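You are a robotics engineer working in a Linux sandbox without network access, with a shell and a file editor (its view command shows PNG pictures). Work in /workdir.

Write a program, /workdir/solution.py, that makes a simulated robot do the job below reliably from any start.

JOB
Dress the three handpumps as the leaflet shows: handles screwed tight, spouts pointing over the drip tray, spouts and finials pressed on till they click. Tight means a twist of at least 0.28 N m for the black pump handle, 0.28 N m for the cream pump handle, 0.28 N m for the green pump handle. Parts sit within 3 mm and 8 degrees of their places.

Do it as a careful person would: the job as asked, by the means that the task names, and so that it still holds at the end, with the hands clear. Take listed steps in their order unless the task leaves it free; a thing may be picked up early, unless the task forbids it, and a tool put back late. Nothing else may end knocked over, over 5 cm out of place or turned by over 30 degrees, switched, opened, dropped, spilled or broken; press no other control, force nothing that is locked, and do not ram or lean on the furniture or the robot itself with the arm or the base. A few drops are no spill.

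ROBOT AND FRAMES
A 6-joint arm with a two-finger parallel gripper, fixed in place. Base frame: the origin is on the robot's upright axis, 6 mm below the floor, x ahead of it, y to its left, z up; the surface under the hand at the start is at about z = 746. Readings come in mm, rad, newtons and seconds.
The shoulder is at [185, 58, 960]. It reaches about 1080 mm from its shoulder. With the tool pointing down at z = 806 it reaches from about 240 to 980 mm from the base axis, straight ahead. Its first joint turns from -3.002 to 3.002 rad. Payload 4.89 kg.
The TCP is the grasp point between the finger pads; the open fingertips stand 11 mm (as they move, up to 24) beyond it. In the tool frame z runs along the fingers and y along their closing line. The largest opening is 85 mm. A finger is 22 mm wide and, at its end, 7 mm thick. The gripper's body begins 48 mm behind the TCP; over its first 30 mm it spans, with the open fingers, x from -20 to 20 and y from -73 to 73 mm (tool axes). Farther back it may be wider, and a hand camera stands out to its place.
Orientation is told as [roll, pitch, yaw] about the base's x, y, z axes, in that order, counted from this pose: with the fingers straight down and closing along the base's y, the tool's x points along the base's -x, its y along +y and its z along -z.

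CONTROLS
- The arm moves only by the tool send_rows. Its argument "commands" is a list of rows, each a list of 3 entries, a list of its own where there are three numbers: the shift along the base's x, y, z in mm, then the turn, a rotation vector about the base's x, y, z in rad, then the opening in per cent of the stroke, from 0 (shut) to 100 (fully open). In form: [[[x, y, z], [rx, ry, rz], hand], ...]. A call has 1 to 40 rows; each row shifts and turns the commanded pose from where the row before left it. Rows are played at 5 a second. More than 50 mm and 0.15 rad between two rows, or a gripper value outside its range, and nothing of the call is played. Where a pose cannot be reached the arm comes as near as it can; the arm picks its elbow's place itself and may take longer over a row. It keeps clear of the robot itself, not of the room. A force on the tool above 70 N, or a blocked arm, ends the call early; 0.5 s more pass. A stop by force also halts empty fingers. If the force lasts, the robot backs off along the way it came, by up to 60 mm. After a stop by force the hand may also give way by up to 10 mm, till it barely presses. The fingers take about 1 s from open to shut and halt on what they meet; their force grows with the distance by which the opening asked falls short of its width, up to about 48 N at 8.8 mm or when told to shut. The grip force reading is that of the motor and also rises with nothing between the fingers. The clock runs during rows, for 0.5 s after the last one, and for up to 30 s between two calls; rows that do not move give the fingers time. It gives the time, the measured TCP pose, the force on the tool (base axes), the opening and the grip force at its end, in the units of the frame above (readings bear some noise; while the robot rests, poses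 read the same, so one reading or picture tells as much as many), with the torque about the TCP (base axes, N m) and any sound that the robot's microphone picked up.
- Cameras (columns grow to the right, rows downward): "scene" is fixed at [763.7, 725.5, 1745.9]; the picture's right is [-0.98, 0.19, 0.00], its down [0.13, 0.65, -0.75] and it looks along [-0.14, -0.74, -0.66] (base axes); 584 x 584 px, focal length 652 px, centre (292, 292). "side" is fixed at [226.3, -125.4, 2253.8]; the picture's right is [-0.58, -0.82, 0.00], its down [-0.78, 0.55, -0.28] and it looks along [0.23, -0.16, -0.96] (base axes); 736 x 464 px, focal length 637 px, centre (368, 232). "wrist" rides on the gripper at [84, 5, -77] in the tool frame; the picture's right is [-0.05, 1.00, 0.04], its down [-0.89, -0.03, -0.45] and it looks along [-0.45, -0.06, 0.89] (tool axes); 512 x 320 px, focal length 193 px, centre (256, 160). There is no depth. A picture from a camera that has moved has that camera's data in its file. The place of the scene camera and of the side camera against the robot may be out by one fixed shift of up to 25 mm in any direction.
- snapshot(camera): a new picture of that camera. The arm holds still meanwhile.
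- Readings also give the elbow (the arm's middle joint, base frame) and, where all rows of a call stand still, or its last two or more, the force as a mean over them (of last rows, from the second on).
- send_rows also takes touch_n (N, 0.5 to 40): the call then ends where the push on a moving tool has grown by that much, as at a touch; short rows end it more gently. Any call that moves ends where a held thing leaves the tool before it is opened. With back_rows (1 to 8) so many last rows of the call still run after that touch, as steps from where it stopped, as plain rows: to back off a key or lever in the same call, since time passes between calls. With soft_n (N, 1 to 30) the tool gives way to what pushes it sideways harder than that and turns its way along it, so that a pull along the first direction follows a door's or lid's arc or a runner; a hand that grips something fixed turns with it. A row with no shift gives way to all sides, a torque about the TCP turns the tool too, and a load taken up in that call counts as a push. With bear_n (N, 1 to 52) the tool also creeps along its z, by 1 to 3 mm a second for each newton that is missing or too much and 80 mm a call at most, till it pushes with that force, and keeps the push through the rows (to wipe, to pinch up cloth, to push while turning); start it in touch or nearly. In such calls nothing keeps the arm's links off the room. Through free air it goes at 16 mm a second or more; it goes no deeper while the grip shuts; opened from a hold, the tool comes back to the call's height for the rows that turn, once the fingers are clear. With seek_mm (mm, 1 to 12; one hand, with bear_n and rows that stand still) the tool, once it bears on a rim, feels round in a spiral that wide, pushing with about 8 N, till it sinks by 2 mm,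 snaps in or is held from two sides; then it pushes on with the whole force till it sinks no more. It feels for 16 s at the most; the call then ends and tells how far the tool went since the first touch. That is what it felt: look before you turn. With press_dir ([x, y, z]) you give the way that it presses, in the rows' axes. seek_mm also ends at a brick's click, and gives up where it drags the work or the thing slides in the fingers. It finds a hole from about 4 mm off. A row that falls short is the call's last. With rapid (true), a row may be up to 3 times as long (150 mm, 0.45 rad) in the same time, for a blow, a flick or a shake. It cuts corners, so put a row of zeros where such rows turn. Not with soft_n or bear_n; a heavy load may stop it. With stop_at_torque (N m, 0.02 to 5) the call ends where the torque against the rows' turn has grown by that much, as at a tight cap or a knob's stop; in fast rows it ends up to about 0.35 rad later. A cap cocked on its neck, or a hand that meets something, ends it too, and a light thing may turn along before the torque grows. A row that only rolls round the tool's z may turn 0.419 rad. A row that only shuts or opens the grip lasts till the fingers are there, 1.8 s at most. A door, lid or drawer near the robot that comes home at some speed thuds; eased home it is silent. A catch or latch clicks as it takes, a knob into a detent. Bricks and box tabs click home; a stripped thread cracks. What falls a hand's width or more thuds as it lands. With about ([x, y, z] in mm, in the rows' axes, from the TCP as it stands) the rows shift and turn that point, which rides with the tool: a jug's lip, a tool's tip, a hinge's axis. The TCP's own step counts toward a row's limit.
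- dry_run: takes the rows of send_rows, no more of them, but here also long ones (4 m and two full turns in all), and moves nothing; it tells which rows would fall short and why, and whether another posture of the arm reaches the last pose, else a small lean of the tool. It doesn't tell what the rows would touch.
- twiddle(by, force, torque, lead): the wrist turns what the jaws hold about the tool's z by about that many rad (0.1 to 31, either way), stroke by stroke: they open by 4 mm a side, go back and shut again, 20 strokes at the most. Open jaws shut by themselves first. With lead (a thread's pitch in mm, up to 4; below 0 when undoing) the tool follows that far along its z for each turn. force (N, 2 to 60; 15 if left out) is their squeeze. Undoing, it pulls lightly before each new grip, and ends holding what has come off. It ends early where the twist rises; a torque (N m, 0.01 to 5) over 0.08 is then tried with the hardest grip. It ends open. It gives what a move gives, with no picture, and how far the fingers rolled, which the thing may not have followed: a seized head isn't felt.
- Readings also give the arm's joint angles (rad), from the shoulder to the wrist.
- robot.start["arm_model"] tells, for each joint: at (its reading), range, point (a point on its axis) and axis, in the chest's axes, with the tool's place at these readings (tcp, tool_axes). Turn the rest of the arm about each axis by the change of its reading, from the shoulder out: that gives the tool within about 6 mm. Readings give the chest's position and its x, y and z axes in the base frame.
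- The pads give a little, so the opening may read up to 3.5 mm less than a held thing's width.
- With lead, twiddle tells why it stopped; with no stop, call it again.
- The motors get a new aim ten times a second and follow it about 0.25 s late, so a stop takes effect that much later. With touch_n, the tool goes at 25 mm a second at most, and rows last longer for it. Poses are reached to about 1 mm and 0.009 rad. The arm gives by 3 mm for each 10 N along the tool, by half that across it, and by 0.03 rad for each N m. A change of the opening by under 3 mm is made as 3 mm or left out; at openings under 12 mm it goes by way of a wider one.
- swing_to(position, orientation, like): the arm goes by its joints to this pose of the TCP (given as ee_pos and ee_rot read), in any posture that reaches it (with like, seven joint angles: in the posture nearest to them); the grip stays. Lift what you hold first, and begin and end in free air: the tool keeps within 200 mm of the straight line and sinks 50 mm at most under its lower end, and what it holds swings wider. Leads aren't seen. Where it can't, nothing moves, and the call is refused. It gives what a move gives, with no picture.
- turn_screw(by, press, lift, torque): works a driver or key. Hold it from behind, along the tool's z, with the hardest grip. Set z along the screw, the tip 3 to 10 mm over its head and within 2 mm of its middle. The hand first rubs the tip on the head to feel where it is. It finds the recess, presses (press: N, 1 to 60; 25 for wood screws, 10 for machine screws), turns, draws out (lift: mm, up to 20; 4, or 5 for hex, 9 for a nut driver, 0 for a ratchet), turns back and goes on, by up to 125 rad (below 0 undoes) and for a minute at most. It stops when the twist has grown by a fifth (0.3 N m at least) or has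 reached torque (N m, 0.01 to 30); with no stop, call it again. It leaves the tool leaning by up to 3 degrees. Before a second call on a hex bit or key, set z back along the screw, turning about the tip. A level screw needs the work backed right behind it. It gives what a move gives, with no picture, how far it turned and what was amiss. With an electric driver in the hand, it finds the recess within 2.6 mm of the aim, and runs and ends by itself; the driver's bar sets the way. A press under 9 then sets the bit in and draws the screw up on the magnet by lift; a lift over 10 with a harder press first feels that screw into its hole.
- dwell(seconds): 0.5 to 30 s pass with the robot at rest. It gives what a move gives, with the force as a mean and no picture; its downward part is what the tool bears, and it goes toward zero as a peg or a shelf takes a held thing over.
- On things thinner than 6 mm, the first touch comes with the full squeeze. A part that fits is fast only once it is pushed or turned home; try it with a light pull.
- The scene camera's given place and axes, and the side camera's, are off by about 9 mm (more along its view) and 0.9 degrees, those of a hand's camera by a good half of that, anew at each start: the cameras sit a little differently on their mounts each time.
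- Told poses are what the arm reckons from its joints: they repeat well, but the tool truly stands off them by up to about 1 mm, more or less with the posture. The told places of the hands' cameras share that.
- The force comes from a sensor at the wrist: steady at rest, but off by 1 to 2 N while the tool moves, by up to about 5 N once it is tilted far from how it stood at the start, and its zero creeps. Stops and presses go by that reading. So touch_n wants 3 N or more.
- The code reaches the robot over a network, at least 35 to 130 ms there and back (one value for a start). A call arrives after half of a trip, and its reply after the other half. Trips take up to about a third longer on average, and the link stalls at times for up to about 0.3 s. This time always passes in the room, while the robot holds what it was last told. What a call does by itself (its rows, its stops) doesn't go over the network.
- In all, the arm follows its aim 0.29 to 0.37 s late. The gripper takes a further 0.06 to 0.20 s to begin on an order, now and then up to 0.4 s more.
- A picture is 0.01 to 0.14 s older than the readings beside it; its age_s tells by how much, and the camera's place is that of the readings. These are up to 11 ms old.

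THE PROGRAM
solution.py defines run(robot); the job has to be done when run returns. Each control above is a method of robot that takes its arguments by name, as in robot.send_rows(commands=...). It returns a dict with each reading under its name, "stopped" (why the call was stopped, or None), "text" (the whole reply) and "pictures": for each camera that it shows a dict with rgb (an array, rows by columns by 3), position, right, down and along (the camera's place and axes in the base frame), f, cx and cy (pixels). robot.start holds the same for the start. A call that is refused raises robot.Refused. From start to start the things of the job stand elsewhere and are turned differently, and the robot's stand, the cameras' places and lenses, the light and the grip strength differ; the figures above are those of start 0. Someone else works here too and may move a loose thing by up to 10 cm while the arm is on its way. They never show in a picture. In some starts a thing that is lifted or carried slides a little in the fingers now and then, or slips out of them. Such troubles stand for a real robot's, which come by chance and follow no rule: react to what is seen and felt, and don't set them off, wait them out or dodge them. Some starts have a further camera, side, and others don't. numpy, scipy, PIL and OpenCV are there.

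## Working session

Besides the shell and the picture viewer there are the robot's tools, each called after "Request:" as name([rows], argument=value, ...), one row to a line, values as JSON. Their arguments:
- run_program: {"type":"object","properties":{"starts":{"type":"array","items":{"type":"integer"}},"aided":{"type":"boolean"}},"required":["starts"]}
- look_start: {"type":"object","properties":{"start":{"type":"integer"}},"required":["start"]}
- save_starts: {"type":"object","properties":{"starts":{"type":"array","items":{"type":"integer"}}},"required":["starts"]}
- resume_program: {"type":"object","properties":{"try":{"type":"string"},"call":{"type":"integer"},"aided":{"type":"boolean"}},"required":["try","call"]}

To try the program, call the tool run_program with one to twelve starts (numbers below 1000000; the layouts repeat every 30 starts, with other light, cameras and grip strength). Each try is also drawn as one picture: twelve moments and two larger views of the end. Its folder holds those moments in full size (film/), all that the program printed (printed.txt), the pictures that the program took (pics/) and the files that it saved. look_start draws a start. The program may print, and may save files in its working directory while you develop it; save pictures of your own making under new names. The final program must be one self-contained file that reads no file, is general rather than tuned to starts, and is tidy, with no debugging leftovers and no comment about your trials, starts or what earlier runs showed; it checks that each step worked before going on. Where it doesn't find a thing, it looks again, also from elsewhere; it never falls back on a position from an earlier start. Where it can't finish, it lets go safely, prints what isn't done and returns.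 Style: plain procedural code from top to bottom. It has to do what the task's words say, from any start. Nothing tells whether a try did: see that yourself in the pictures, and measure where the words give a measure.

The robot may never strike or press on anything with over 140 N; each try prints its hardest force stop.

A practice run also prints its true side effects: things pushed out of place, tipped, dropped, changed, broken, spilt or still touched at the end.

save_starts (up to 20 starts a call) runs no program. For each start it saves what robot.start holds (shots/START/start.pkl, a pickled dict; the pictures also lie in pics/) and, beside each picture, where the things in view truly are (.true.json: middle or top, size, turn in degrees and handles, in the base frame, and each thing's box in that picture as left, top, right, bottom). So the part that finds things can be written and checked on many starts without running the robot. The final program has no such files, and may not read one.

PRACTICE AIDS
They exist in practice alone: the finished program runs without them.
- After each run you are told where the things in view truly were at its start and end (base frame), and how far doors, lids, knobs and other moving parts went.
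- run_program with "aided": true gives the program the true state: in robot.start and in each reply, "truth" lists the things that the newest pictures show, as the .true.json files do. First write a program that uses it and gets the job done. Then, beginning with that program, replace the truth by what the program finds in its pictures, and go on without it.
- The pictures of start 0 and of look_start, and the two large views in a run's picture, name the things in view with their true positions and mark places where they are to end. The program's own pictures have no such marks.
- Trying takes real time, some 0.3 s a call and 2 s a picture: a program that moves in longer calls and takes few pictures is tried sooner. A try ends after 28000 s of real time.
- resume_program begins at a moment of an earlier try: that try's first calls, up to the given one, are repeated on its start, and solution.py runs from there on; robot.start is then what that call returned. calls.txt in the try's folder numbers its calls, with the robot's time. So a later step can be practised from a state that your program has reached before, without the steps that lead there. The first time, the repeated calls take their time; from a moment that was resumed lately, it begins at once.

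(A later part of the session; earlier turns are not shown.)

```bash
cd /workdir && cat src/h_work.py dev.py; cat mk.sh ed.py
```

```text
# ---------------------------------------------------------------- taking and putting

# A part's height over its seat at which it first meets it, below which it has entered, and below which it is home.
ENTRIES = dict(tray=(10, 6, 4), grid=(20, 13, 7), spout=(17.5, 11, 6), collar=(45, 14, 5), clip=(60, 11, 5),
               ferrule=(43.5, 14, 5), handle=(14.5, 12, 11), finial=(9.6, 6, 5))


def lower(target):
    """Go to a pose nearby, watching for anything in the way."""
    require(not move(target, 5, touch_n=6), "the hand met something on its way down")
    trim(target)


def stayed(thing):
    return support(thing, [snap()]) > 0.3


def check_on(thing):
    """Look whether a part and those around it still lie where they were, and refine its place by the new picture."""
    view = snap()
    settle(thing, thing["views"] + [view], (3, 2, 2))
    require(support(thing, [view]) > 0.3, f"the {name(thing)} is not where it was")
    for other in loose_parts():
        if other.get("doubts", 0) < 2 and gap_between(thing, other) < 180 and support(other, [view]) < 0.25:
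            other.update(doubted=True, doubts=other.get("doubts", 0) + 1)
            raise RuntimeError(f"the {name(other)} is not where it was")


def grasp(plan):
    thing = plan["thing"]
    require(travel(plan["tool"], plan["opening"]), f"there is no way to the {name(thing)}")
    for _ in range(2):
        check_on(thing)
        tool = thing["pose"] @ inverse(plan["grip"])
        require(distance(tool, plan["tool"]) < 6, f"the {name(thing)} has shifted")
        lower(tool)
    jaws(0)
    if abs(ARM["width"] + 1 - plan["width"]) > 4.5:
        jaws(plan["opening"])
        raise RuntimeError(f"the fingers did not close on the {name(thing)}")
    grip = inverse(ARM["tool"]) @ thing["pose"]
    grip = shifted(grip, -Y * carry(grip, np.array(plan["hold"][0]) * size(thing)))
    ARM.update(held=thing, grip=grip, clicked=False)
    thing.update(pose=ARM["tool"] @ grip, gripped=ARM["width"], pinched=plan["hold"][0], sag=-ARM["tool"][2, :3], views=[], clicked=False)


def lift(plan):
    """Lift the held part clear. A spout is set straight first, and rocked if its rack clings to it."""
    thing, rack = plan["thing"], things_of("spout rack")[0]
    if thing["kind"] != "spout" or not upright(thing) or rack["pose"] is None:
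        move(shifted(ARM["aim"], 30 * Z), 5)
        return
    foot = spot(thing, 9 * Z)
    straight = turned(ARM["aim"], np.cross(thing["pose"][:3, 2], Z), foot)
    for rock in np.array([0, 1.5, 3]) * DEG:
        move(straight, 3, touch_n=8)
        play([shifted(turned(straight, rock * turn(Z * k) @ X, foot), Z * k) for k in range(1, 22, 1 if rock else 4)])
        move(shifted(straight, 30 * Z), 5)
        if stayed(rack):
            return
    move(straight, 3, touch_n=8)
    let_go(plan["opening"])
    raise RuntimeError("the spout did not come out of its rack")


def slide_match(thing, view, index):
    """How much of the outline lies on edges, counting those parts that tell of a slide between the pads."""
    _, slope, offset, clarity, length = edge_offsets(thing, view, index, 2)
    weight = length * np.sqrt(1.001 - (unit(slope) @ ARM["tool"][:3, 1]) ** 2)
    return (weight * clarity * np.exp(-offset ** 2)).sum() / (weight.sum() + 5)


def look_in_hand(thing):
    """See whether the held part has sunk or turned between the pads, and correct the grip where the picture clearly shows it."""
    view, tool, begin, fits = snap(), ARM["tool"], thing["pose"], [(0.0, thing["pose"])]
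    pads = pose(spot(thing, thing["pinched"]), tool[:3, :3])
    step = 3.5 / np.linalg.norm(carry(inverse(pads), skin(thing))[:, ::2], axis=1).max()
    turns = step * np.arange(-int(15 * DEG / step), int(15 * DEG / step) + 1)
    downs = [-Z] + [tool[:3, :3] @ thing["sag"]] * int(tool[2, :3] @ thing["sag"] > -0.9)
    for angle, slide in itertools.product(turns, [0 * Z] + [down * far for down in downs for far in (3, 6, 9)]):
        thing["pose"] = shifted(turned(begin, tool[:3, 1] * angle, pads[:3, 3]), slide)
        fit(thing, [view], (0.25, 0.1, 0.25, 0, 5 * step, 0), (3, 2, 2), pads)
        index, moved = outline(thing, view, []), np.hypot(np.linalg.norm(slide), angle / DEG)
        if len(index) > 4:
            fits.append((slide_match(thing, view, index) - (0.08 + 0.005 * moved if moved else 0), thing["pose"] if moved else begin))
    thing["pose"] = max(fits, key=first)[1]
    ARM["grip"] = inverse(tool) @ thing["pose"]


def height_over(thing, goal):
    return (thing["pose"][2, 3] - goal[2, 3]) / size(thing)


def insert(thing, goal):
    """Bring the held part over its seat and let it down by feel."""
    meets, entered, home = ENTRIES[thing["kind"]]
    above = shifted(goal, Z * (meets * size(thing) + 7))
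    for reaches in ((3, 5), (5, 9)):
        for look in (True, False):
            if not move(above @ inverse(ARM["grip"]), 5, touch_n=5):
                trim(above @ inverse(ARM["grip"]))
            if look:
                look_in_hand(thing)
        for reach in (0,) + reaches:
            if reach:
                play([ARM["aim"]] * 5, bear_n=8, seek_mm=reach, press_dir=[0, 0, -1])
            touched = move(shifted(ARM["aim"], Z * (goal[2, 3] - thing["pose"][2, 3] - 9)), 2.5, touch_n=4)
            if height_over(thing, goal) < home:
                break
        if touched and height_over(thing, goal) < entered:
            return
        move(shifted(ARM["aim"], Z * (above[2, 3] + 10 - thing["pose"][2, 3])), 5)
    raise RuntimeError(f"the {name(thing)} did not go into its seat")


def press():
    """Push straight down, harder and harder, till something clicks; then ease off."""
    begin = ARM["tool"]
    for _ in range(14):
        if ARM["clicked"] or ARM["force"][2] > 58 or distance(begin, ARM["tool"]) > 7:
            break
        move(shifted(ARM["aim"], -Z * min((63 - ARM["force"][2]) / 3.3, 5)), 2.5)
    move(ARM["tool"], 5)
    return ARM["clicked"]


def let_go(opening):
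    ARM["held"] = None
    jaws(opening)
    move(shifted(ARM["aim"], 40 * Z), 10)


def put(plan, goals):
    """Carry the held part to the plan's goal, or to another of the goals if it has slid too far for that, and leave it there."""
    thing = plan["thing"]
    for _ in range(3):
        require(travel(plan["goal"] @ inverse(ARM["grip"]), 0), f"there is no way for the {name(thing)}")
        look_in_hand(thing)
        if distance(inverse(plan["grip"]), inverse(ARM["grip"])) < 3 and np.linalg.norm(turn_between(plan["grip"], ARM["grip"])) < 3 * DEG:
            break
        plan = best_goal(dict(plan, grip=ARM["grip"]), goals, scenery(neighbours(thing)), {})
        require(plan["cost"] < np.inf, f"the {name(thing)} has slid too far in the fingers")
    if "seat" in plan:
        insert(thing, plan["goal"])
        if thing["kind"] == "finial" or plan["hold"] is HOLDS["spout"][0]:
            press()
        thing["clicked"] = ARM["clicked"]
    else:
        if not move(shifted(plan["goal"], 12 * Z) @ inverse(ARM["grip"]), 5, touch_n=5):
            move(shifted(ARM["aim"], -22 * Z), 2.5, touch_n=4)
    let_go(plan["release"])
    thing["pose"] = shifted(plan["goal"], 6 * Z) if "seat" in plan and thing["kind"] == "handle" else plan["goal"]
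    require(stayed(thing), f"the {name(thing)} is not where it was put")


# ---------------------------------------------------------------- fastening

def hand_over(thing, height, roll, opening):
    """Lower the upright hand over a part on a pump till the TCP is at this height on it, with the last joint at this angle."""
    tool = hand_pose(thing["pose"][:3, 3] + Z * height, 0)
    tool = rolled(tool, roll - posture(tool)[0][5])
    require(travel(tool, opening), f"there is no way to the {name(thing)}")
    lower(tool)
    return tool


def screw_tight(handle):
    """Spin a handle down its thread in long strokes from above, then tighten it by the twist that the wrist feels."""
    width = 38 * size(handle)
    begin = hand_over(handle, 116 * size(handle) + fingertip(width), -2.7, width + 20)
    for _ in range(9):
        jaws(0)
        require(abs(ARM["width"] - width) < 6, f"the fingers did not close on the {name(handle)}")
        stopped = play([rolled(ARM["aim"], 0.15 * k) for k in range(1, 37)], bear_n=6, stop_at_torque=0.35)
        if stopped:
            stopped = note(ARM["robot"].twiddle(by=3, force=40, torque=0.45))["stopped"]
        jaws(width + 20)
        if "rose to the torque" in str(stopped):
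            return let_go(width + 20)
        back = -2.7 - posture(ARM["aim"])[0][5]
        play([rolled(ARM["aim"], back * k / 15) for k in range(1, 16)], rapid=True)
        move(begin, 5)
        trim(begin)
    raise RuntimeError(f"the {name(handle)} did not get tight")


def press_home(thing):
    """Press a spout by its nut, or a finial with the shut fingertips."""
    if thing["kind"] == "spout":
        plan = best_plan(thing, None, neighbours(thing), HOLDS["spout"][:1])
        require(plan["cost"] < np.inf, "the hand does not get at the spout's nut")
        grasp(plan)
    else:
        plan, ARM["clicked"] = dict(opening=0), False
        hand_over(thing, 29 * size(thing) + fingertip(0) + 10, 0, 0)
        move(shifted(ARM["aim"], -16 * Z), 2.5, touch_n=4)
    thing["clicked"] = press()
    let_go(plan["opening"])
    require(thing["clicked"], f"the {name(thing)} did not click")


def seated(thing, seat):
    """Whether a part sits in a seat, though perhaps not yet fastened."""
    off = min(np.linalg.norm(turn_between(thing["pose"], goal)) for goal in seat_poses(seat))
    return (thing["shape"] is seat["shape"] and np.linalg.norm((thing["pose"] - seat["pose"])[:2, 3]) < 5
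            and height_over(thing, seat["pose"]) < ENTRIES[thing["kind"]][1] and off < (12 if thing["kind"] in ROUND else 6) * DEG)


# ---------------------------------------------------------------- the job

def set_down(seats):
    """Put what the hand still holds on a free place."""
    thing = ARM["held"]
    held = dict(thing=thing, grip=ARM["grip"], width=ARM["width"], cost=0)
    for goals in free_places(thing, neighbours(thing) + seats):
        plan = best_goal(held, goals, scenery(neighbours(thing)), {})
        if plan["cost"] < np.inf:
            return put(plan, goals)
    raise RuntimeError(f"there is no place to set the {name(thing)} down")


def work_on(seat, seats):
    """Make one move toward filling a seat. A part is in doubt while it is handled, and is looked for if that went wrong."""
    if ARM["held"] is not None:
        set_down(seats)
    for thing in WORLD["things"]:
        if thing.get("doubted") or thing["pose"] is None and thing["shape"] is seat["shape"]:
            look_again(thing, seats)
    thing = next((part for part in loose_parts() if seated(part, seat)), None)
    if thing is not None:
        thing["doubted"] = True
        if thing["kind"] == "handle":
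            screw_tight(thing)
        elif thing["kind"] in ("spout", "finial") and not thing.get("clicked"):
            press_home(thing)
        thing.update(pose=seat["pose"], mounted=True, doubted=False)
        seat["part"] = thing
        return
    plan = next_move(seat, seats)
    for thing in loose_parts():
        thing["doubted"] = thing is plan["thing"] if plan["cost"] < np.inf else thing["shape"] is seat["shape"]
    require(plan["cost"] < np.inf, "no such part lies where the hand can take it")
    WORLD["failed"] += [plan["tool"], plan["goal"] @ inverse(plan["grip"])]
    grasp(plan)
    lift(plan)
    put(plan, seat_poses(seat) if "seat" in plan else [plan["goal"]])
    del WORLD["failed"][-2:]
    plan["thing"]["doubted"] = "seat" not in plan


def fill(seat, seats):
    """Get a part into a seat and fasten it. Tells whether that was done."""
    troubles = 0
    for _ in range(20):
        try:
            work_on(seat, seats)
        except (RuntimeError, ARM["robot"].Refused) as trouble:
            print(f"Trouble with the {name(seat)}: {trouble}.")
            troubles += 1
        if "part" in seat or troubles == 8:
            break
    return "part" in seat


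def run(robot):
    learn_arm(robot)
    home, WORLD["table"] = ARM["tool"], 742.0
    out, back = sweep()
    find_everything(out, back)
    plinth, leaflet = WORLD["things"][:2]
    measure_closely(plinth, out + back)
    picture_of(spot(leaflet, (-45, 50, 87)), heading(leaflet["pose"][:3, 1]), 30, 220)
    seats = list_seats(plinth, CLIPS, HANDLES)
    for seat in seats:
        if not fill(seat, seats):
            print("Not done:", name(seat))
            break
    for side in (-90, 0, 90):
        picture_of(spot(plinth, (0, 50, 120)), heading(plinth["pose"][:3, 1]) + side * DEG, 40, 320)
    travel(at_height(at_radius(home, 420), WORLD["table"] + 430), 85)


# ======== development logging (not part of the final program)
import pickle,time,sys,os
np.set_printoptions(suppress=True,linewidth=200,precision=1)
DEV=dict(n=0,calls=0,truth=None,clock=0,shots=[],view=None,log=open('log.txt','w'),pic=0)
def log(*a): print('%4d %6.1f'%(DEV['calls'],DEV['clock']),*a,file=DEV['log'],flush=True)
_print=print
def print(*a,**k):
    _print(*a,**k)
    if 'file' not in k: log('PRINT',*a)
class Proxy:
    def __init__(s,r): s.r=r
    def __getattr__(s,k): return getattr(s.r,k)
    def snapshot(s,camera):
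        q=s.r.snapshot(camera=camera);DEV['calls']+=1;DEV['truth']=q.get('truth')
        sh=dict(pic=q['pictures']['wrist'],tool=ARM['tool'],width=ARM['width'],truth=q.get('truth'))
        if 'filling' not in DEV:
            DEV['id']=len(DEV['shots']);DEV['shots'].append(sh);pickle.dump(DEV['shots'],open('survey.pkl','wb'))
        else:
            DEV['id']=DEV['calls']+1000;pic=dict(sh['pic'],rgb=cv2.imencode('.jpg',np.asarray(sh['pic']['rgb'],np.uint8),[cv2.IMWRITE_JPEG_QUALITY,97,cv2.IMWRITE_JPEG_SAMPLING_FACTOR,cv2.IMWRITE_JPEG_SAMPLING_FACTOR_444])[1])
            pickle.dump(dict(sh,pic=pic,state=state()),open('shots.pkl','ab'))
        return q
    def call(s,f,k):
        r=f(**k);DEV['calls']+=1;DEV['clock']=r['clock'];c=k.pop('commands',None)
        log('    .',(len(c),np.sum([a[0] for a in c],0)) if c else 'twiddle',k or '','p',r['ee_pos'],'F',r['ft_force'],'T',r['wrist_torque'],'w',r['grip_width'],(r['stopped'] or '')[:75],r.get('heard') or '',r.get('fingers rolled',''),'SHORT' if 'short' in r['text'] else '')
        return r
    def send_rows(s,**k): return s.call(s.r.send_rows,k)
    def twiddle(s,**k): return s.call(s.r.twiddle,k)
def state():
    ix=lambda x:next((i for i,t in enumerate(WORLD['things']) if t is x),None)
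    return dict(n=DEV['calls'],world={a:b for a,b in WORLD.items() if a not in('things','shapes','seats')},things=[dict({a:b for a,b in t.items() if a!='shape'},views=[v['id'] for v in t['views']]) for t in WORLD['things']],
                thing=ix(DEV.get('thing')),held=ix(ARM['held']),arm={a:ARM[a] for a in('grip','opening','aim')},seats=[ix(q.get('part')) for q in DEV.get('seats',[])],tag=DEV.get('tag'))
def terr(t):
    c=[q for q in DEV['truth'] or [] if q['name'].split()[-1]==t['kind'] and (t['colour'] or '') in q['name']]
    if not c or t['pose'] is None: return ''
    q=min(c,key=lambda q:np.linalg.norm(middle(t)-q['centre']));e=q['centre']-middle(t)
    return 'TRUE-est(tool) %s tilt %s/%.0f yaw %.0f'%(e@ARM['tool'][:3,:3],q.get('tilt'),np.arccos(min(1,t['pose'][2,2]))/DEG,wrap(q['yaw']*DEG-heading(t['pose'][:3,0]))/DEG) if np.linalg.norm(e)<40 else ''
def wrapf(n,after=None,before=None):
    f=globals()[n]
    def g(*a,**k):
        b=before(*a,**k) if before else None;r=None
        try:
            r=f(*a,**k);return r
        finally:
            if after: after(r,b,*a,**k)
    globals()[n]=g
def keep(r,b): DEV['view']=r;r['id']=DEV['id']
wrapf('snap',keep)
def pre(tag):
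    def f(t,*a,**k): DEV['thing']=t;DEV['tag']=tag;return t['pose']
    return f
def fitted(tag):
    def f(r,b,t,*a,**k):
        DEV['tag']=None
        if t['pose'] is None or b is None: return
        if tag=='inhand' and distance(b,t['pose'])>.01: log('SLID',name(t),(middle(t)-middle(dict(t,pose=b)))@ARM['tool'][:3,:3],terr(t))
        R=ARM['tool'][:3,:3];v=DEV['view']
        log(tag,name(t),'moved(tool)',(middle(t)-middle(dict(t,pose=b)))@R,turn_between(b,t['pose'])@R/DEG,'edge %.2f paint %.2f'%(edge_match(t,[v],3,.6),paint_match(t,[v],.6)),terr(t))
    return f
for n,g in (('check_on','check'),('look_in_hand','inhand'),('stayed','stayed')): wrapf(n,fitted(g),pre(g))
def leanof(t): return '%d%s'%(round(np.arccos(min(1,-t[2,2]))/DEG),'-' if t[2,0]>.05 else '')
wrapf('next_move',lambda p,b,*a:log('PLAN',p and p['cost']<np.inf and '%s %s c%.0f %s/%s hold %s open %.0f/%.0f r %.0f cpu %.0f'%(name(p['thing']),'seat' if 'seat' in p else 'ASIDE',p['cost'],leanof(p['tool']),leanof(p['goal']@inverse(p['grip'])),p['hold'][0],p['opening'],p['release'],radius_of(p['tool'][:3,3]),time.process_time()-b)),lambda *a:time.process_time())
def relto(r,b,t,goal,*a): log('INSERTED',name(t),(t['pose']-goal)[:3,3]@ARM['tool'][:3,:3]*0+(t['pose']-goal)[:3,3],turn_between(goal,t['pose'])/DEG)
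wrapf('insert',relto)
def reviewed(r,b,views,*a):
    log('REVIEW',[(name(t),None if t['pose'] is None else middle(t).round().tolist(),round(float(t.get('score',0)),2)) for t,p in zip(WORLD['things'],b) if p is None or t['pose'] is None or distance(p,t['pose'])>4])
wrapf('review',reviewed,lambda *a:[t['pose'] for t in WORLD['things']])
def prefill(seat,seats):
    log('FILL',name(seat),seat['place']);DEV.update(filling=1,seats=seats);pickle.dump(state(),open('fills.pkl','ab'))
wrapf('fill',None,prefill)
_run=run
def run(robot):
    t0=time.time()
    pickle.dump(dict(robot.start),open('start.pkl','wb'))
    _run(Proxy(robot))
    P=things_of('plinth')[0];pickle.dump(state(),open('end.pkl','wb'))
    _print('plinth',P['pose'][:3,3],'yaw %.1f'%(heading(P['pose'][:3,0])/DEG),'s %.3f'%WORLD['size'],'real %.0f'%(time.time()-t0))
cd /workdir; cat src/[a-w]_*.py dev.py > solution.py; python3 -c "import ast;ast.parse(open('solution.py').read())"
import re
def sub(f,*pairs):
    s=open('/workdir/src/'+f).read()
    for a,b in zip(pairs[::2],pairs[1::2]):
        assert a in s,(f,a);s=s.replace(a,b)
    open('/workdir/src/'+f,'w').write(s)
def func(f,name,new):
    s=open('/workdir/src/'+f).read();m=re.search(r'^def %s\(.*?(?=\n\n\n|\Z)'%name,s,re.S|re.M);assert m,name
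    open('/workdir/src/'+f,'w').write(s[:m.start()]+new.strip('\n')+(s[m.end():] or '\n') if new else s[:m.start()]+s[m.end()+3:])
```

```bash
cd /workdir && cat off.py t2.py t4.py lg.py sv.py; ls runs | tail -30; df -h /workdir | tail -1
```

```text
"""offline helpers"""
import pickle,types,time,glob,sys
exec(''.join(open(f).read() for f in sorted(glob.glob('/workdir/src/[a-w]_*.py'))))
np.set_printoptions(suppress=True,precision=2,linewidth=200)
def replay(shot):
    ARM['robot'].snapshot=lambda camera:dict(pictures=dict(wrist=shot['pic']))
    ARM.update(tool=shot['tool'],aim=shot['tool'],width=shot['width']);return snap()
def load(k,run=None):
    f=sorted(glob.glob(f'/workdir/runs/{run or "*"}_start{k}/survey.pkl'))[-1];S=pickle.load(open(f,'rb'))
    g=f.replace('survey','start');st=pickle.load(open(g if glob.glob(g) else f'/workdir/shots/{k}/start.pkl','rb'));ARM['held']=None;learn_arm(types.SimpleNamespace(start=st))
    WORLD.update(table=742.,size=1.,things=[],failed=[],mount=np.eye(4))
    T={}
    for s in S:
        for t in s.get('truth') or []: T[tuple(t['centre'])]=t
    return [dict(replay(s),id=i) for i,s in enumerate(S)],list(T.values())
def overlay(view,things,z=1):
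    im=cv2.resize(view['rgb'],None,fx=z,fy=z,interpolation=cv2.INTER_CUBIC).clip(0,255).astype(np.uint8)
    C=dict(ferrule=(0,255,255),finial=(255,0,255),collar=(0,0,255))
    for t in things:
        if t['pose'] is None: continue
        i=outline(t,view,neighbours(t))
        if len(i):
            p=((project(view,spot(t,t['shape']['edges'][i,:3]))[0]+.5)*z).astype(int);im[p[:,1],p[:,0]]=C.get(t['kind'],(0,255,0))
    return im
def show(ims,cols):
    ims=list(ims)
    h=max(i.shape[0] for i in ims);w=max(i.shape[1] for i in ims)
    ims=[np.pad(i,((0,h-i.shape[0]),(0,w-i.shape[1]),(0,0))) for i in ims]
    while len(ims)%cols: ims.append(ims[0]*0)
    cv2.imwrite('/workdir/v/a.png',np.vstack([np.hstack(ims[k:k+cols]) for k in range(0,len(ims),cols)]).clip(0,255).astype(np.uint8)[...,::-1])
def store(k):
    pickle.dump(({a:b for a,b in WORLD.items() if a not in('things','shapes','seats')},[dict({a:b for a,b in t.items() if a!='shape'},views=[v['id'] for v in t['views']]) for t in WORLD['things']]),open(f'/workdir/v/world{k}.pkl','wb'))
def restore(k,tag=''):
    V,T=load(k);w,th=pickle.load(open(f'/workdir/v/world{k}{tag}.pkl','rb'));WORLD.update(w)
    WORLD['things']=[{**make_thing(a['kind'],a['colour']),**a,'views':[V[i] for i in a['views'] if i<len(V)]} for a in th];return V,T
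def crop(view,things,at,w,h,z=3):
    im=np.pad(overlay(view,things,z),((999,999),(999,999),(0,0)));p=(project(view,at)[0]*z).astype(int)+999
    return im[p[1]-h//2:p[1]+h//2,p[0]-w//2:p[0]+w//2]
def many(f):
    f=open(f,'rb');out=[]
    try:
        while 1: out.append(pickle.load(f))
    except Exception: return out
RUN={}
def open_run(run):
    if RUN.get('name')!=run:
        d=f'/workdir/runs/{run}';RUN.update(name=run,shots={s['state']['n']:s for s in many(d+'/shots.pkl')},survey=pickle.load(open(d+'/survey.pkl','rb')),start=pickle.load(open(d+'/start.pkl','rb')),views={})
        ARM['held']=None;learn_arm(types.SimpleNamespace(start=RUN['start']))
    return RUN['shots']
def view_of(i):
    if i not in RUN['views']:
        s=RUN['survey'][i] if i<1000 else RUN['shots'][i-1000]
        if i>=1000: s=dict(s,pic=dict(s['pic'],rgb=cv2.imdecode(s['pic']['rgb'],1)))
        keep=dict(ARM);RUN['views'][i]=dict(replay(s),id=i);ARM.update(keep)
    return RUN['views'][i]
def shot(run,n):
    s=open_run(run)[n];st=s['state'];WORLD.update(st['world'])
    WORLD['things']=[{**make_thing(a['kind'],a['colour']),**a,'views':[view_of(i) for i in a['views']]} for a in st['things']]
    v=view_of(n+1000);ARM.update(st['arm'],tool=s['tool'],width=s['width'])
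    return v,None if st['thing'] is None else WORLD['things'][st['thing']],s['truth']
def true_of(t,T):
    c=[q for q in T or [] if q['name'].split()[-1]==t['kind'] and (t['colour'] or '') in q['name'] and np.linalg.norm(middle(t)-q['centre'])<25]
    return c[0] if c else None
from off import *
for k in map(int,sys.argv[1:]):
    V,T=load(k);t0=time.time();find_everything(V[:7],V[7:12]);P,L=WORLD['things'][:2]
    close=[[v] for v in V[12:17]]+[[]]*5
    import off;off.picture_of=lambda *a:close.pop(0)
    measure_closely(P,V[:12]);err=[]
    for t in T:
        c=[np.linalg.norm(middle(q)[:2]-t['centre'][:2]) for q in WORLD['things'] if q['pose'] is not None and q['kind']==t['name'].split()[-1] and (q['colour'] or '') in t['name']]
        if min(c,default=999)>3: err.append((t['name'],round(min(c,default=999))))
    dz=np.mean([t['centre'][2]-dict(collar=8,ferrule=14,tray=11)[t['name'].split()[-1]]*WORLD['size'] for t in T if t['name'].split()[-1] in('collar','ferrule','tray')])-WORLD['table']
    print(k,len(V),'%.0fs dz %.1f'%(time.time()-t0,dz),[(name(t),round(float(t.get('score',0)),2)) for t in WORLD['things'] if t['pose'] is None or t.get('score',1)<.45],err,flush=True);store(k)
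from off import *
def lean(t): return '%d%s'%(round(np.arccos(min(1,-t[2,2]))/DEG),'-' if t[2,0]>.05 else '')
def why(tool):
    angles, stretch, links = posture(tool)
    m = np.r_[angles - ARM["limits"][:, 0], ARM["limits"][:, 1] - angles, 1.97 - abs(angles[0]), angles[3] - 0.4,1.32 - abs(angles[4] - np.pi / 2), stretch / 100, (radius_of(links[0]) - 220) / 200]
    return m.argmin(),round(m.min(),2)
def fly(a,b,w,held):
    pts=np.vstack([hand_points(w)]+([carry(inverse(a),thinned(skin(held),300))] if held else []));sc=scenery(neighbours(held))
    f=flight(a,b,pts,sc)
    if not f: pickle.dump((a,b,pts,sc,WORLD['table']),open('v/nofly_%d_%d.pkl'%(K,time.time()%1000),'wb'))
    return '' if f else ' NOFLIGHT'
def simulate(k,verbose=False):
    global K;K=k
    V,T=restore(k);feet=np.vstack([skin(t)[:,:2] for t in neighbours(None) if t['kind']!='handle']);WORLD['border']=feet[ConvexHull(feet).vertices];P=WORLD['things'][0];seats=list_seats(P,CLIPS,HANDLES);t0=time.time();out=[];cur=hand_pose([500,-300,1100],0)
    for seat in seats:
        for n in range(7):
            p=next_move(seat,seats);p=p if p['cost']<np.inf else None
            if not p: out.append('FAIL '+name(seat));store(f'{k}fail');break
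            t=p['thing'];f=fly(cur,p['tool'],p['opening'],None);cur=p['goal']@inverse(p['grip']);f+=fly(p['tool'],cur,p['width'],t)
            if verbose or f or 'seat' not in p or p['cost']>BASE.get(t['kind'],0)+10: out.append('%s%s c%.0f %s/%s z%d%s'%('' if 'seat' in p else 'ASIDE(%s) '%seat['kind'],name(t),p['cost'],lean(p['tool']),lean(cur),p['hold'][0][2],f))
            t['pose']=p['goal']
            if 'seat' in p: t['mounted']=True;seat['part']=t;break
        else: out.append('LOOP')
        if not p: break
    print(k,'%.0fs'%(time.time()-t0),' | '.join(out),flush=True)
BASE=dict(handle=9,spout=6,collar=4)
if __name__=='__main__':
    for k in sys.argv[1:]: simulate(int(k.strip('v')),'v' in k)
"""lg.py RUN_start [a b] : troubles in a log with context, or the raw lines of calls a..b"""
import sys,re,glob
for d in sorted(glob.glob('/workdir/runs/'+sys.argv[1])):
    L=open(d+'/log.txt').read().splitlines();sq=lambda l:re.sub(r' +',' ',l).replace("'","")[:210]
    if len(sys.argv)>3:
        for l in L:
            if l[:4].strip().isdigit() and int(sys.argv[2])<=int(l[:4])<=int(sys.argv[3]): print(sq(l))
        continue
    print('==',d.split('/')[-1]);n=int(sys.argv[2]) if len(sys.argv)>2 else 2;plan=''
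    for i,l in enumerate(L):
        if 'PLAN' in l: plan=l
        if 'PRINT' in l:
            print('  >',sq(plan))
            for m in L[max(i-n,0):i+1]: print(sq(m))
        if 'REVIEW [(' in l or 'ASIDE' in l or 'SLID' in l: print(sq(l))
"""sv.py RUN zoom cols n.. : overlays of the shots at these call numbers"""
from off import *
ims=[]
for n in sys.argv[4:]:
    v,t,T=shot(sys.argv[1],int(n));z=float(sys.argv[2]);ims.append(overlay(v,WORLD['things'],z));cv2.putText(ims[-1],n,(5,15),0,.5,(255,255,0))
show(ims,int(sys.argv[3]))
013_start5
013_start6
013_start7
013_start8
013_start9
014_start3
016_start12
016_start13
016_start14
016_start15
017_start16
017_start17
017_start18
017_start19
017_start20
017_start21
017_start22
017_start24
018_start0
018_start25
018_start26
018_start27
019_start0
019_start1
019_start25
019_start26
020_start0
020_start12
020_start25
020_start9
/dev/vda        252G  2.3G   79G   3% /
```

```bash
cd /workdir && export OMP_NUM_THREADS=1 OPENBLAS_NUM_THREADS=1 && (python3 t2.py 0 1 2 3 4 5 6 7 8 9 10 11 12 > v/t2a.txt 2>&1 &) ; python3 t2.py 13 14 15 16 17 18 19 20 21 22 24 25 26 27 > v/t2b.txt 2>&1; cat v/t2a.txt v/t2b.txt
```

```text
0 18 34s dz -1.0 [] []
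1 17 33s dz 0.4 [('spout rack', 0.4), ('peg board', 0.42)] []
2 12 32s dz 4.1 [('black handle', 0.44)] []
3 12 30s dz -1.9 [('spout rack', 0.42), ('peg board', 0.44)] [('blue pump clip', 51), ('swan neck spout', 4)]
4 12 31s dz 7.0 [('peg board', 0.43), ('spout', 0.44), ('finial', 0.39)] []
5 12 32s dz 1.4 [] []
6 12 33s dz 4.9 [] []
7 12 31s dz -0.4 [] []
8 12 34s dz -0.6 [] []
9 18 32s dz 0.2 [] []
10 12 33s dz -6.1 [] []
11 12 33s dz 0.4 [('green handle', 0.4)] []
12 18 35s dz -1.0 [] []
13 12 31s dz 7.6 [('collar', 0.42)] []
14 18 31s dz 0.3 [] []
15 12 31s dz -2.3 [('spout rack', 0.44)] []
16 18 33s dz -0.3 [] []
17 18 31s dz -0.0 [] []
18 18 31s dz 0.9 [] []
19 18 33s dz -0.7 [('black handle', 0.43), ('cream handle', 0.42)] []
20 18 31s dz -0.2 [] []
21 18 34s dz -0.4 [] []
22 18 32s dz -0.1 [] []
24 18 31s dz 0.4 [('spout rack', 0.42), ('peg board', 0.43)] []
25 18 33s dz 0.1 [('finial', 0.38), ('green handle', 0.36)] [('pillar collar', 3), ('black pump handle', 3), ('cream pump handle', 4)]
26 17 35s dz -0.2 [('spout rack', 0.43), ('peg board', 0.42), ('collar', 0.37), ('finial', 0.43)] []
27 18 31s dz 0.1 [('green handle', 0.41)] []
```

View /workdir/start0/pics/000_scene.png

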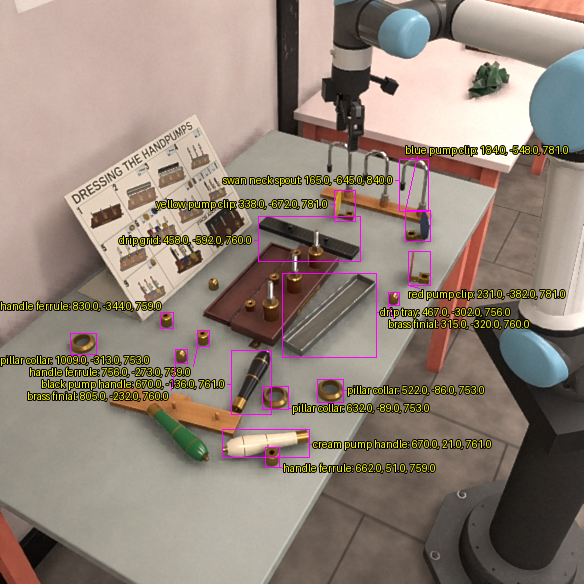

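```bash
cd /workdir && python3 lg.py '020_start*' 2 | cut -c1-200 | head -90
```

```text
== 020_start0
  >  110 250.5 PLAN spout seat c7 24/25 hold (0, 0, 38) open 28/26 r 706 cpu 4
 118 273.4 . (2, array([-1.3, 0.6, -0.1])) {touch_n: 8} p [220.1, -686.2, 823.8] F [0.4, 0.9, 0.1] T [-0.04, 0.12, -0.07] w 9.5 
 119 275.4 . (6, array([ 0., 0., 21.])) p [220.3, -686.3, 845.7] F [-0.9, 0.7, 0.2] T [-0.12, -0.06, -0.08] w 0.0 stopped in row 6: the held thing left the tool; the commanded pose is now t 
 119 275.4 PRINT Trouble with the spout: the spout slipped out of the fingers.
  >  110 250.5 PLAN spout seat c7 24/25 hold (0, 0, 38) open 28/26 r 706 cpu 4
 119 275.4 PRINT Trouble with the spout: the spout slipped out of the fingers.
 120 276.3 . (6, array([ 0. , 0. , 148.5])) p [220.1, -685.7, 895.9] F [-0.1, 0.4, -0.7] T [-0.09, -0.06, -0.07] w 0.0 stopped in row 3: the held thing left the tool; the commanded pose is now t 
 120 276.3 PRINT Trouble with the spout: the arm did not get through (stopped in row 3: the held thing left the tool; the commanded pose is now the measured one).
 127 292.9 REVIEW [(spout, None, 0.57)]
 151 340.8 REVIEW [(spout, [679.0, -632.0, 759.0], 0.57)]
  >  189 424.0 PLAN False
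 189 424.0 FILL spout (110, 55, 30.5)
 189 424.0 PLAN False
 189 424.0 PRINT Trouble with the spout: no such part lies where the hand can take it.
  >  196 440.7 PLAN False
 196 440.7 REVIEW []
 196 440.7 PLAN False
 196 440.7 PRINT Trouble with the spout: no such part lies where the hand can take it.
  >  202 460.3 PLAN False
 202 460.3 REVIEW []
 202 460.3 PLAN False
 202 460.3 PRINT Trouble with the spout: no such part lies where the hand can take it.
  >  208 479.3 PLAN False
 208 479.3 REVIEW []
 208 479.3 PLAN False
 208 479.3 PRINT Trouble with the spout: no such part lies where the hand can take it.
  >  214 498.5 PLAN False
 214 498.5 REVIEW []
 214 498.5 PLAN False
 214 498.5 PRINT Trouble with the spout: no such part lies where the hand can take it.
  >  220 517.5 PLAN False
 220 517.5 REVIEW []
 220 517.5 PLAN False
 220 517.5 PRINT Trouble with the spout: no such part lies where the hand can take it.
  >  226 536.6 PLAN False
 226 536.6 REVIEW []
 226 536.6 PLAN False
 226 536.6 PRINT Trouble with the spout: no such part lies where the hand can take it.
  >  232 555.6 PLAN False
 232 555.6 REVIEW []
 232 555.6 PLAN False
 232 555.6 PRINT Trouble with the spout: no such part lies where the hand can take it.
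  >  232 555.6 PLAN False
 232 555.6 PLAN False
 232 555.6 PRINT Trouble with the spout: no such part lies where the hand can take it.
 232 555.6 PRINT Not done: spout
== 020_start12
 36 106.3 PLAN ferrule ASIDE c0 0/0 hold (0, 0, 14) open 44/42 r 578 cpu 39
  >  36 106.3 PLAN ferrule ASIDE c0 0/0 hold (0, 0, 14) open 44/42 r 578 cpu 39
 45 152.2 . (2, array([0., 0., 0.])) p [624.3, -127.5, 778.7] F [-0.2, 0.8, -0.1] T [-0.09, -0.02, 0.0] w 26.5 
 46 154.5 . (8, array([ 0., 0., 30.])) p [624.4, -127.6, 809.3] F [0.1, -0.1, -0.3] T [0.02, 0.0, -0.02] w 0.0 stopped in row 8: the held thing left the tool; the commanded pose is now t 
 46 154.5 PRINT Trouble with the tray: the ferrule slipped out of the fingers.
 53 169.8 REVIEW [(ferrule, [626.0, -126.0, 761.0], 0.64)]
 53 169.8 PLAN ferrule ASIDE c0 0/0 hold (0, 0, 14) open 44/42 r 580 cpu 36
 76 247.0 PLAN green handle ASIDE c31 0/1 hold (0, 0, 168) open 27/25 r 607 cpu 13
 88 288.2 SLID green handle [-0.1 0.1 12.2] 
  >  142 396.0 PLAN spout seat c10 0/1 hold (0, 0, 135) open 28/26 r 774 cpu 8
 163 439.9 . (6, array([ 0., 0., 40.])) p [667.8, -274.4, 965.7] F [-0.4, 0.0, -0.3] T [0.01, -0.05, -0.02] w 26.5 
 164 439.9 stayed spout moved(tool) [0. 0. 0.] [0. 0. 0.] edge 0.57 paint 0.62 
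 164 439.9 PRINT Trouble with the spout: the hand does not get at the spouts nut.
  >  185 489.8 PLAN spout seat c10 0/1 hold (0, 0, 135) open 28/26 r 670 cpu 6
 208 535.0 . (6, array([ 0., 0., 40.])) p [596.8, -362.0, 965.0] F [-0.3, 0.9, -0.2] T [-0.12, -0.04, -0.03] w 26.5 
 209 535.0 stayed spout moved(tool) [0. 0. 0.] [0. 0. 0.] edge 0.20 paint 0.55 
 209 535.0 PRINT Trouble with the spout: the spout is not where it was put.
 216 550.2 REVIEW [(spout, [654.0, -565.0, 755.0], 0.59)]
  >  216 550.2 PLAN spout seat c11 12-/10- hold (0, 0, 135) open 28/26 r 572 cpu 4
 236 592.7 . (6, array([ 0., 0., 40.])) p [598.2, -363.0, 965.2] F [0.4, -0.5, -0.3] T [0.1, 0.1, -0.01] w 26.5 
 237 592.7 stayed spout moved(tool) [0. 0. 0.] [0. 0. 0.] edge 0.58 paint 0.59 TRUE-est(tool) [-2. 1.4 -0.6] tilt 3/0 yaw 1
 237 592.7 PRINT Trouble with the spout: the hand does not get at the spouts nut.
 258 642.8 PLAN spout ASIDE c20 15/15 hold (0, 0, 38) open 28/26 r 845 cpu 7
  >  258 642.8 PLAN spout ASIDE c20 15/15 hold (0, 0, 38) open 28/26 r 845 cpu 7
 266 664.1 . (2, array([0., 0., 0.])) p [638.7, -613.7, 788.0] F [0.5, 0.4, 2.0] T [-0.07, -0.04, -0.02] w 0.0 stopped in row 1: the held thing left the tool; the commanded pose is now t 
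 267 665.8 . (2, array([0., 0., 0.])) p [638.5, -613.8, 787.1] F [0.1, 0.4, -0.6] T [-0.08, -0.04, -0.04] w 28.1 
 267 665.8 PRINT Trouble with the spout: the fingers did not close on the spout.
 274 683.6 REVIEW [(spout, [657.0, -566.0, 756.0], 0.71)]
  >  274 683.6 PLAN False
 274 683.6 REVIEW [(spout, [657.0, -566.0, 756.0], 0.71)]
 274 683.6 PLAN False
 274 683.6 PRINT Trouble with the spout: no such part lies where the hand can take it.
  >  280 706.8 PLAN False
 280 706.8 REVIEW []
 280 706.8 PLAN False
 280 706.8 PRINT Trouble with the spout: no such part lies where the hand can take it.
  >  286 726.4 PLAN False
 286 726.4 REVIEW []
 286 726.4 PLAN False
 286 726.4 PRINT Trouble with the spout: no such part lies where the hand can take it.
  >  292 746.3 PLAN False
 292 746.3 REVIEW []
```

```bash
cd /workdir && ls runs/020_start12 runs/020_start12/film | head -40; python3 lg.py 020_start12 209 275 | cut -c1-190
```

```text
runs/020_start12:
calls.txt
end.pkl
fills.pkl
film
film.png
log.txt
pics
printed.txt
shots.pkl
solution.py
start.pkl
survey.pkl

runs/020_start12/film:
00_0s.png
01_27s.png
02_49s.png
03_106s.png
04_170s.png
05_228s.png
06_302s.png
07_362s.png
08_458s.png
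09_570s.png
10_675s.png
11_822s.png
 209 535.0 stayed spout moved(tool) [0. 0. 0.] [0. 0. 0.] edge 0.20 paint 0.55 
 209 535.0 PRINT Trouble with the spout: the spout is not where it was put.
 210 536.2 . (2, array([ 0. , 0. , 33.2])) p [597.0, -362.1, 998.8] F [0.3, 0.1, -0.1] T [-0.01, 0.05, -0.01] w 26.5 
 211 541.4 . (18, array([ 16.4, -18.9, 47.9])) p [613.3, -380.9, 1046.2] F [-0.6, 0.5, -0.5] T [-0.04, -0.07, -0.04] w 85.1 
 213 545.8 . (18, array([-26.9, 13.7, -3. ])) p [587.1, -367.6, 1043.2] F [0.0, 0.4, 0.0] T [-0.05, 0.0, -0.01] w 85.1 
 215 550.2 . (18, array([ 44.5, -15.8, 3. ])) p [631.0, -383.0, 1047.0] F [0.2, 0.2, 0.1] T [-0.04, 0.02, -0.01] w 85.1 
 216 550.2 REVIEW [(spout, [654.0, -565.0, 755.0], 0.59)]
 216 550.2 PLAN spout seat c11 12-/10- hold (0, 0, 135) open 28/26 r 572 cpu 4
 217 563.3 . (23, array([-419.7, -169.5, -62.9])) p [211.6, -552.4, 983.5] F [0.6, -0.3, 0.1] T [0.07, 0.12, -0.01] w 28.4 
 218 563.3 check spout moved(tool) [ 0. 0.3 -0.1] [-0.1 0.1 -0.4] edge 0.73 paint 0.88 TRUE-est(tool) [-0. 0.1 0.2] tilt 2/2 yaw 0
 219 567.5 . (17, array([ -0. , -0.1, -75.2])) {touch_n: 6} p [211.2, -552.5, 908.4] F [0.2, -0.1, 0.6] T [0.04, 0.04, 0.01] w 28.4 
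 220 568.6 . (2, array([-0.6, 0. , -0.3])) {touch_n: 6} p [210.4, -552.4, 908.1] F [0.2, -0.9, 0.5] T [0.13, 0.04, -0.01] w 28.4 
 221 568.6 check spout moved(tool) [ 0. 0.2 -0.1] [-0.1 -0. -0.1] edge 0.77 paint 0.85 TRUE-est(tool) [-0.1 -0.1 0.4] tilt 2/2 yaw 0
 222 569.9 . (2, array([ 0.2, -0. , 0.1])) {touch_n: 6} p [210.6, -552.4, 908.0] F [0.2, -0.7, 1.2] T [0.1, 0.03, 0.0] w 28.4 
 223 571.5 . (2, array([0., 0., 0.])) p [210.5, -552.3, 908.0] F [0.0, -0.2, 0.7] T [0.1, 0.09, 0.0] w 10.1 
 224 572.8 . (3, array([-2.8, 2.7, 0.1])) {touch_n: 8} p [208.5, -549.4, 907.8] F [1.1, -1.0, 1.1] T [0.05, 0.13, 0.0] w 10.1 
 225 574.8 . (6, array([ 0., 0., 21.])) p [208.3, -549.5, 928.7] F [-0.2, -0.5, -0.7] T [0.11, 0.02, -0.03] w 10.1 
 226 576.2 . (3, array([0., 0., 9.])) p [208.3, -549.6, 937.8] F [-0.3, 0.1, -0.7] T [0.03, -0.01, -0.02] w 10.1 
 227 576.2 stayed spout rack moved(tool) [0. 0. 0.] [0. 0. 0.] edge 0.64 paint 0.73 
 228 577.4 . (2, array([ 0. , 0. , 44.3])) p [208.2, -550.3, 982.4] F [0.3, -0.2, -0.4] T [0.08, 0.07, -0.02] w 10.1 
 229 582.6 . (22, array([390.2, 186.8, 0. ])) p [598.4, -363.0, 982.1] F [-0.7, -1.2, -0.8] T [0.19, -0.08, -0.03] w 10.1 
 230 582.6 inhand spout moved(tool) [0. 0. 0.] [0. 0. 0.] edge 0.68 paint 0.62 TRUE-est(tool) [0.4 1.2 0.4] tilt 0/0 yaw 0
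 231 585.0 . (8, array([ 0. , 0. , -33.9])) {touch_n: 5} p [598.5, -362.8, 948.7] F [-0.1, -0.3, -0.7] T [0.08, -0.01, -0.02] w 10.1 
 232 585.0 inhand spout moved(tool) [0. 0. 0.] [0. 0. 0.] edge 0.65 paint 0.48 TRUE-est(tool) [ 0.4 1. -0. ] tilt 0/0 yaw 0
 233 586.2 . (2, array([-0.5, -0.1, -0.2])) {touch_n: 5} p [598.5, -362.7, 948.4] F [0.4, -0.6, -0.7] T [0.11, 0.08, -0.01] w 10.1 
 234 589.2 . (15, array([ 0. , 0. , -33.8])) {touch_n: 4} p [598.1, -362.9, 925.7] F [-0.5, 0.2, 1.2] T [0.1, -0.03, -0.01] w 10.1 stopped in row 12: the force on the tool changed by as much
 234 589.2 INSERTED spout [-0.5 -0.2 2.1] [-0.1 0.2 0.2]
 235 590.7 . (2, array([0., 0., 0.])) p [598.1, -362.9, 925.7] F [-0.2, -0.3, 0.6] T [0.06, -0.02, -0.02] w 26.5 
 236 592.7 . (6, array([ 0., 0., 40.])) p [598.2, -363.0, 965.2] F [0.4, -0.5, -0.3] T [0.1, 0.1, -0.01] w 26.5 
 237 592.7 stayed spout moved(tool) [0. 0. 0.] [0. 0. 0.] edge 0.58 paint 0.59 TRUE-est(tool) [-2. 1.4 -0.6] tilt 3/0 yaw 1
 237 592.7 PRINT Trouble with the spout: the hand does not get at the spouts nut.
 238 596.6 . (2, array([ 0. , 0. , 34.1])) p [598.3, -363.3, 999.8] F [0.2, -0.4, -0.3] T [0.08, 0.04, -0.02] w 26.5 
 239 601.8 . (18, array([ 14.6, -17.9, 46.4])) p [612.4, -381.0, 1046.5] F [0.0, -0.1, -0.5] T [0.05, 0.0, -0.04] w 85.1 
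 241 606.2 . (18, array([-26.9, 13.7, -3. ])) p [586.0, -367.2, 1043.0] F [0.1, -1.4, -0.3] T [0.22, 0.03, -0.02] w 85.1 
 243 610.6 . (18, array([ 44.5, -15.8, 3. ])) p [630.2, -382.9, 1046.4] F [-0.2, -0.3, -0.1] T [0.04, -0.03, -0.01] w 85.1 
 244 610.6 REVIEW []
 245 619.8 . (19, array([-35.4, 21.4, -48.6])) p [594.0, -361.5, 997.3] F [0.3, 0.5, 0.1] T [-0.08, 0.02, -0.05] w 28.4 
 246 619.8 check spout moved(tool) [ 0.2 0.3 -0. ] [0. 0.2 0.4] edge 0.63 paint 0.73 TRUE-est(tool) [ 0.8 0.9 -0.1] tilt 3/4 yaw -0
 247 627.0 . (32, array([ 0.1, 0.7, -151.9])) {touch_n: 6} p [594.0, -361.6, 846.1] F [0.0, -0.1, 0.0] T [-0.01, -0.03, -0.03] w 28.4 
 248 628.2 . (2, array([ 1. , 0.7, -0.4])) {touch_n: 6} p [595.2, -360.7, 845.3] F [0.3, 1.1, -0.3] T [-0.17, -0.01, -0.1] w 28.4 
 249 628.2 check spout moved(tool) [ 0. -0. -0.] [ 0.2 -0. 0.2] edge 0.47 paint 0.67 TRUE-est(tool) [ 0.8 0.9 -0.1] tilt 3/4 yaw -0
 250 629.4 . (2, array([-0.1, -0. , 0.4])) {touch_n: 6} p [595.1, -361.0, 846.3] F [0.2, 0.5, -0.2] T [-0.09, -0.03, -0.07] w 28.4 
 251 631.2 . (2, array([0., 0., 0.])) p [595.0, -360.9, 846.3] F [0.8, 1.5, 0.4] T [-0.07, -0.04, -0.08] w 10.1 
 252 632.7 . (4, array([ 0., 0., -5.])) p [594.9, -360.8, 845.9] F [-0.9, 2.2, 10.6] T [-0.04, -0.03, -0.05] w 10.1 
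 253 634.2 . (4, array([ 0., 0., -5.])) p [595.0, -360.5, 845.4] F [-2.1, 4.0, 20.8] T [-0.05, -0.03, -0.06] w 10.1 
 254 635.8 . (4, array([ 0., 0., -5.])) p [595.0, -360.5, 845.2] F [-2.8, 4.8, 30.9] T [0.07, 0.04, -0.05] w 10.1 
 255 637.6 . (4, array([ 0., 0., -5.])) p [593.8, -359.3, 844.0] F [-7.4, 10.1, 40.2] T [-0.18, 0.05, -0.09] w 10.1 snap 
 256 639.3 . (5, array([-1.3, 1.7, 17.7])) p [593.8, -359.3, 844.0] F [0.6, 1.3, 2.7] T [-0.32, 0.02, -0.08] w 10.1 
 257 640.9 . (2, array([0., 0., 0.])) p [593.7, -359.2, 843.1] F [-0.1, 0.5, 0.1] T [-0.08, -0.03, -0.05] w 28.1 
 258 642.8 . (6, array([ 0., 0., 40.])) p [593.7, -358.8, 883.0] F [0.6, 1.0, -1.0] T [-0.17, 0.0, -0.11] w 28.1 
 258 642.8 FILL spout (110, 55, 30.5)
 258 642.8 PLAN spout ASIDE c20 15/15 hold (0, 0, 38) open 28/26 r 845 cpu 7
 259 651.1 . (5, array([ 0. , 0. , 114.5])) p [593.4, -358.9, 997.4] F [-0.2, 0.1, -0.8] T [-0.05, -0.1, -0.03] w 28.1 
 260 655.4 . (18, array([ 44.9, -256.3, -133.6])) p [638.4, -615.2, 864.2] F [0.4, 0.3, 0.0] T [-0.07, 0.04, -0.04] w 28.1 
 261 655.4 check spout moved(tool) [-0.5 0.3 -1.8] [-0.7 1.3 0.1] edge 0.56 paint 0.88 
 262 659.9 . (18, array([ 0. , 1.2, -81.5])) {touch_n: 6} p [638.5, -613.7, 782.5] F [0.4, 0.0, 0.6] T [0.04, 0.05, -0.02] w 28.1 
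 263 661.0 . (2, array([ 0.2, -0.7, 0.9])) {touch_n: 6} p [638.3, -614.9, 783.7] F [0.0, 0.2, -0.7] T [-0.05, -0.04, -0.02] w 28.1 
 264 661.0 check spout moved(tool) [-0.1 0.2 0.2] [ 0.1 -0.2 0.1] edge 0.55 paint 0.80 
 265 662.3 . (2, array([ 0.1, 0.7, -0.7])) {touch_n: 6} p [638.3, -613.7, 782.6] F [0.0, 0.3, -0.4] T [-0.07, -0.02, -0.04] w 28.1 
 266 664.1 . (2, array([0., 0., 0.])) p [638.7, -613.7, 788.0] F [0.5, 0.4, 2.0] T [-0.07, -0.04, -0.02] w 0.0 stopped in row 1: the held thing left the tool; the commanded pose is now t 
 267 665.8 . (2, array([0., 0., 0.])) p [638.5, -613.8, 787.1] F [0.1, 0.4, -0.6] T [-0.08, -0.04, -0.04] w 28.1 
 267 665.8 PRINT Trouble with the spout: the fingers did not close on the spout.
 268 667.4 . (4, array([ 0. , 0. , 90.8])) p [638.5, -613.6, 878.1] F [-0.5, 0.3, -0.9] T [-0.07, -0.11, -0.01] w 28.1 
 269 674.7 . (29, array([-29.9, 87.9, 113.6])) p [608.2, -526.2, 991.3] F [0.2, 0.7, -0.4] T [-0.07, 0.02, -0.05] w 85.1 
 271 679.2 . (18, array([-2.6, -2.8, -3. ])) p [606.2, -528.2, 988.9] F [0.3, -0.7, -0.4] T [0.11, 0.06, -0.01] w 85.1 
 273 683.6 . (18, array([7.9, 8.2, 3. ])) p [614.1, -520.2, 991.8] F [0.3, 0.4, 0.0] T [-0.07, 0.04, -0.01] w 85.1 
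 274 683.6 REVIEW [(spout, [657.0, -566.0, 756.0], 0.71)]
 274 683.6 PLAN False
 274 683.6 PRINT Trouble with the spout: no such part lies where the hand can take it.
 275 697.9 . (29, array([-5.3, -5.5, 0.1])) p [609.9, -526.3, 992.1] F [0.0, 0.3, 0.0] T [-0.01, 0.02, -0.03] w 85.1 
```

```bash
cd /workdir && export OMP_NUM_THREADS=1 OPENBLAS_NUM_THREADS=1 && python3 sv.py 020_start12 1.5 2 261 264 270 274
```

```text
(no output)
```

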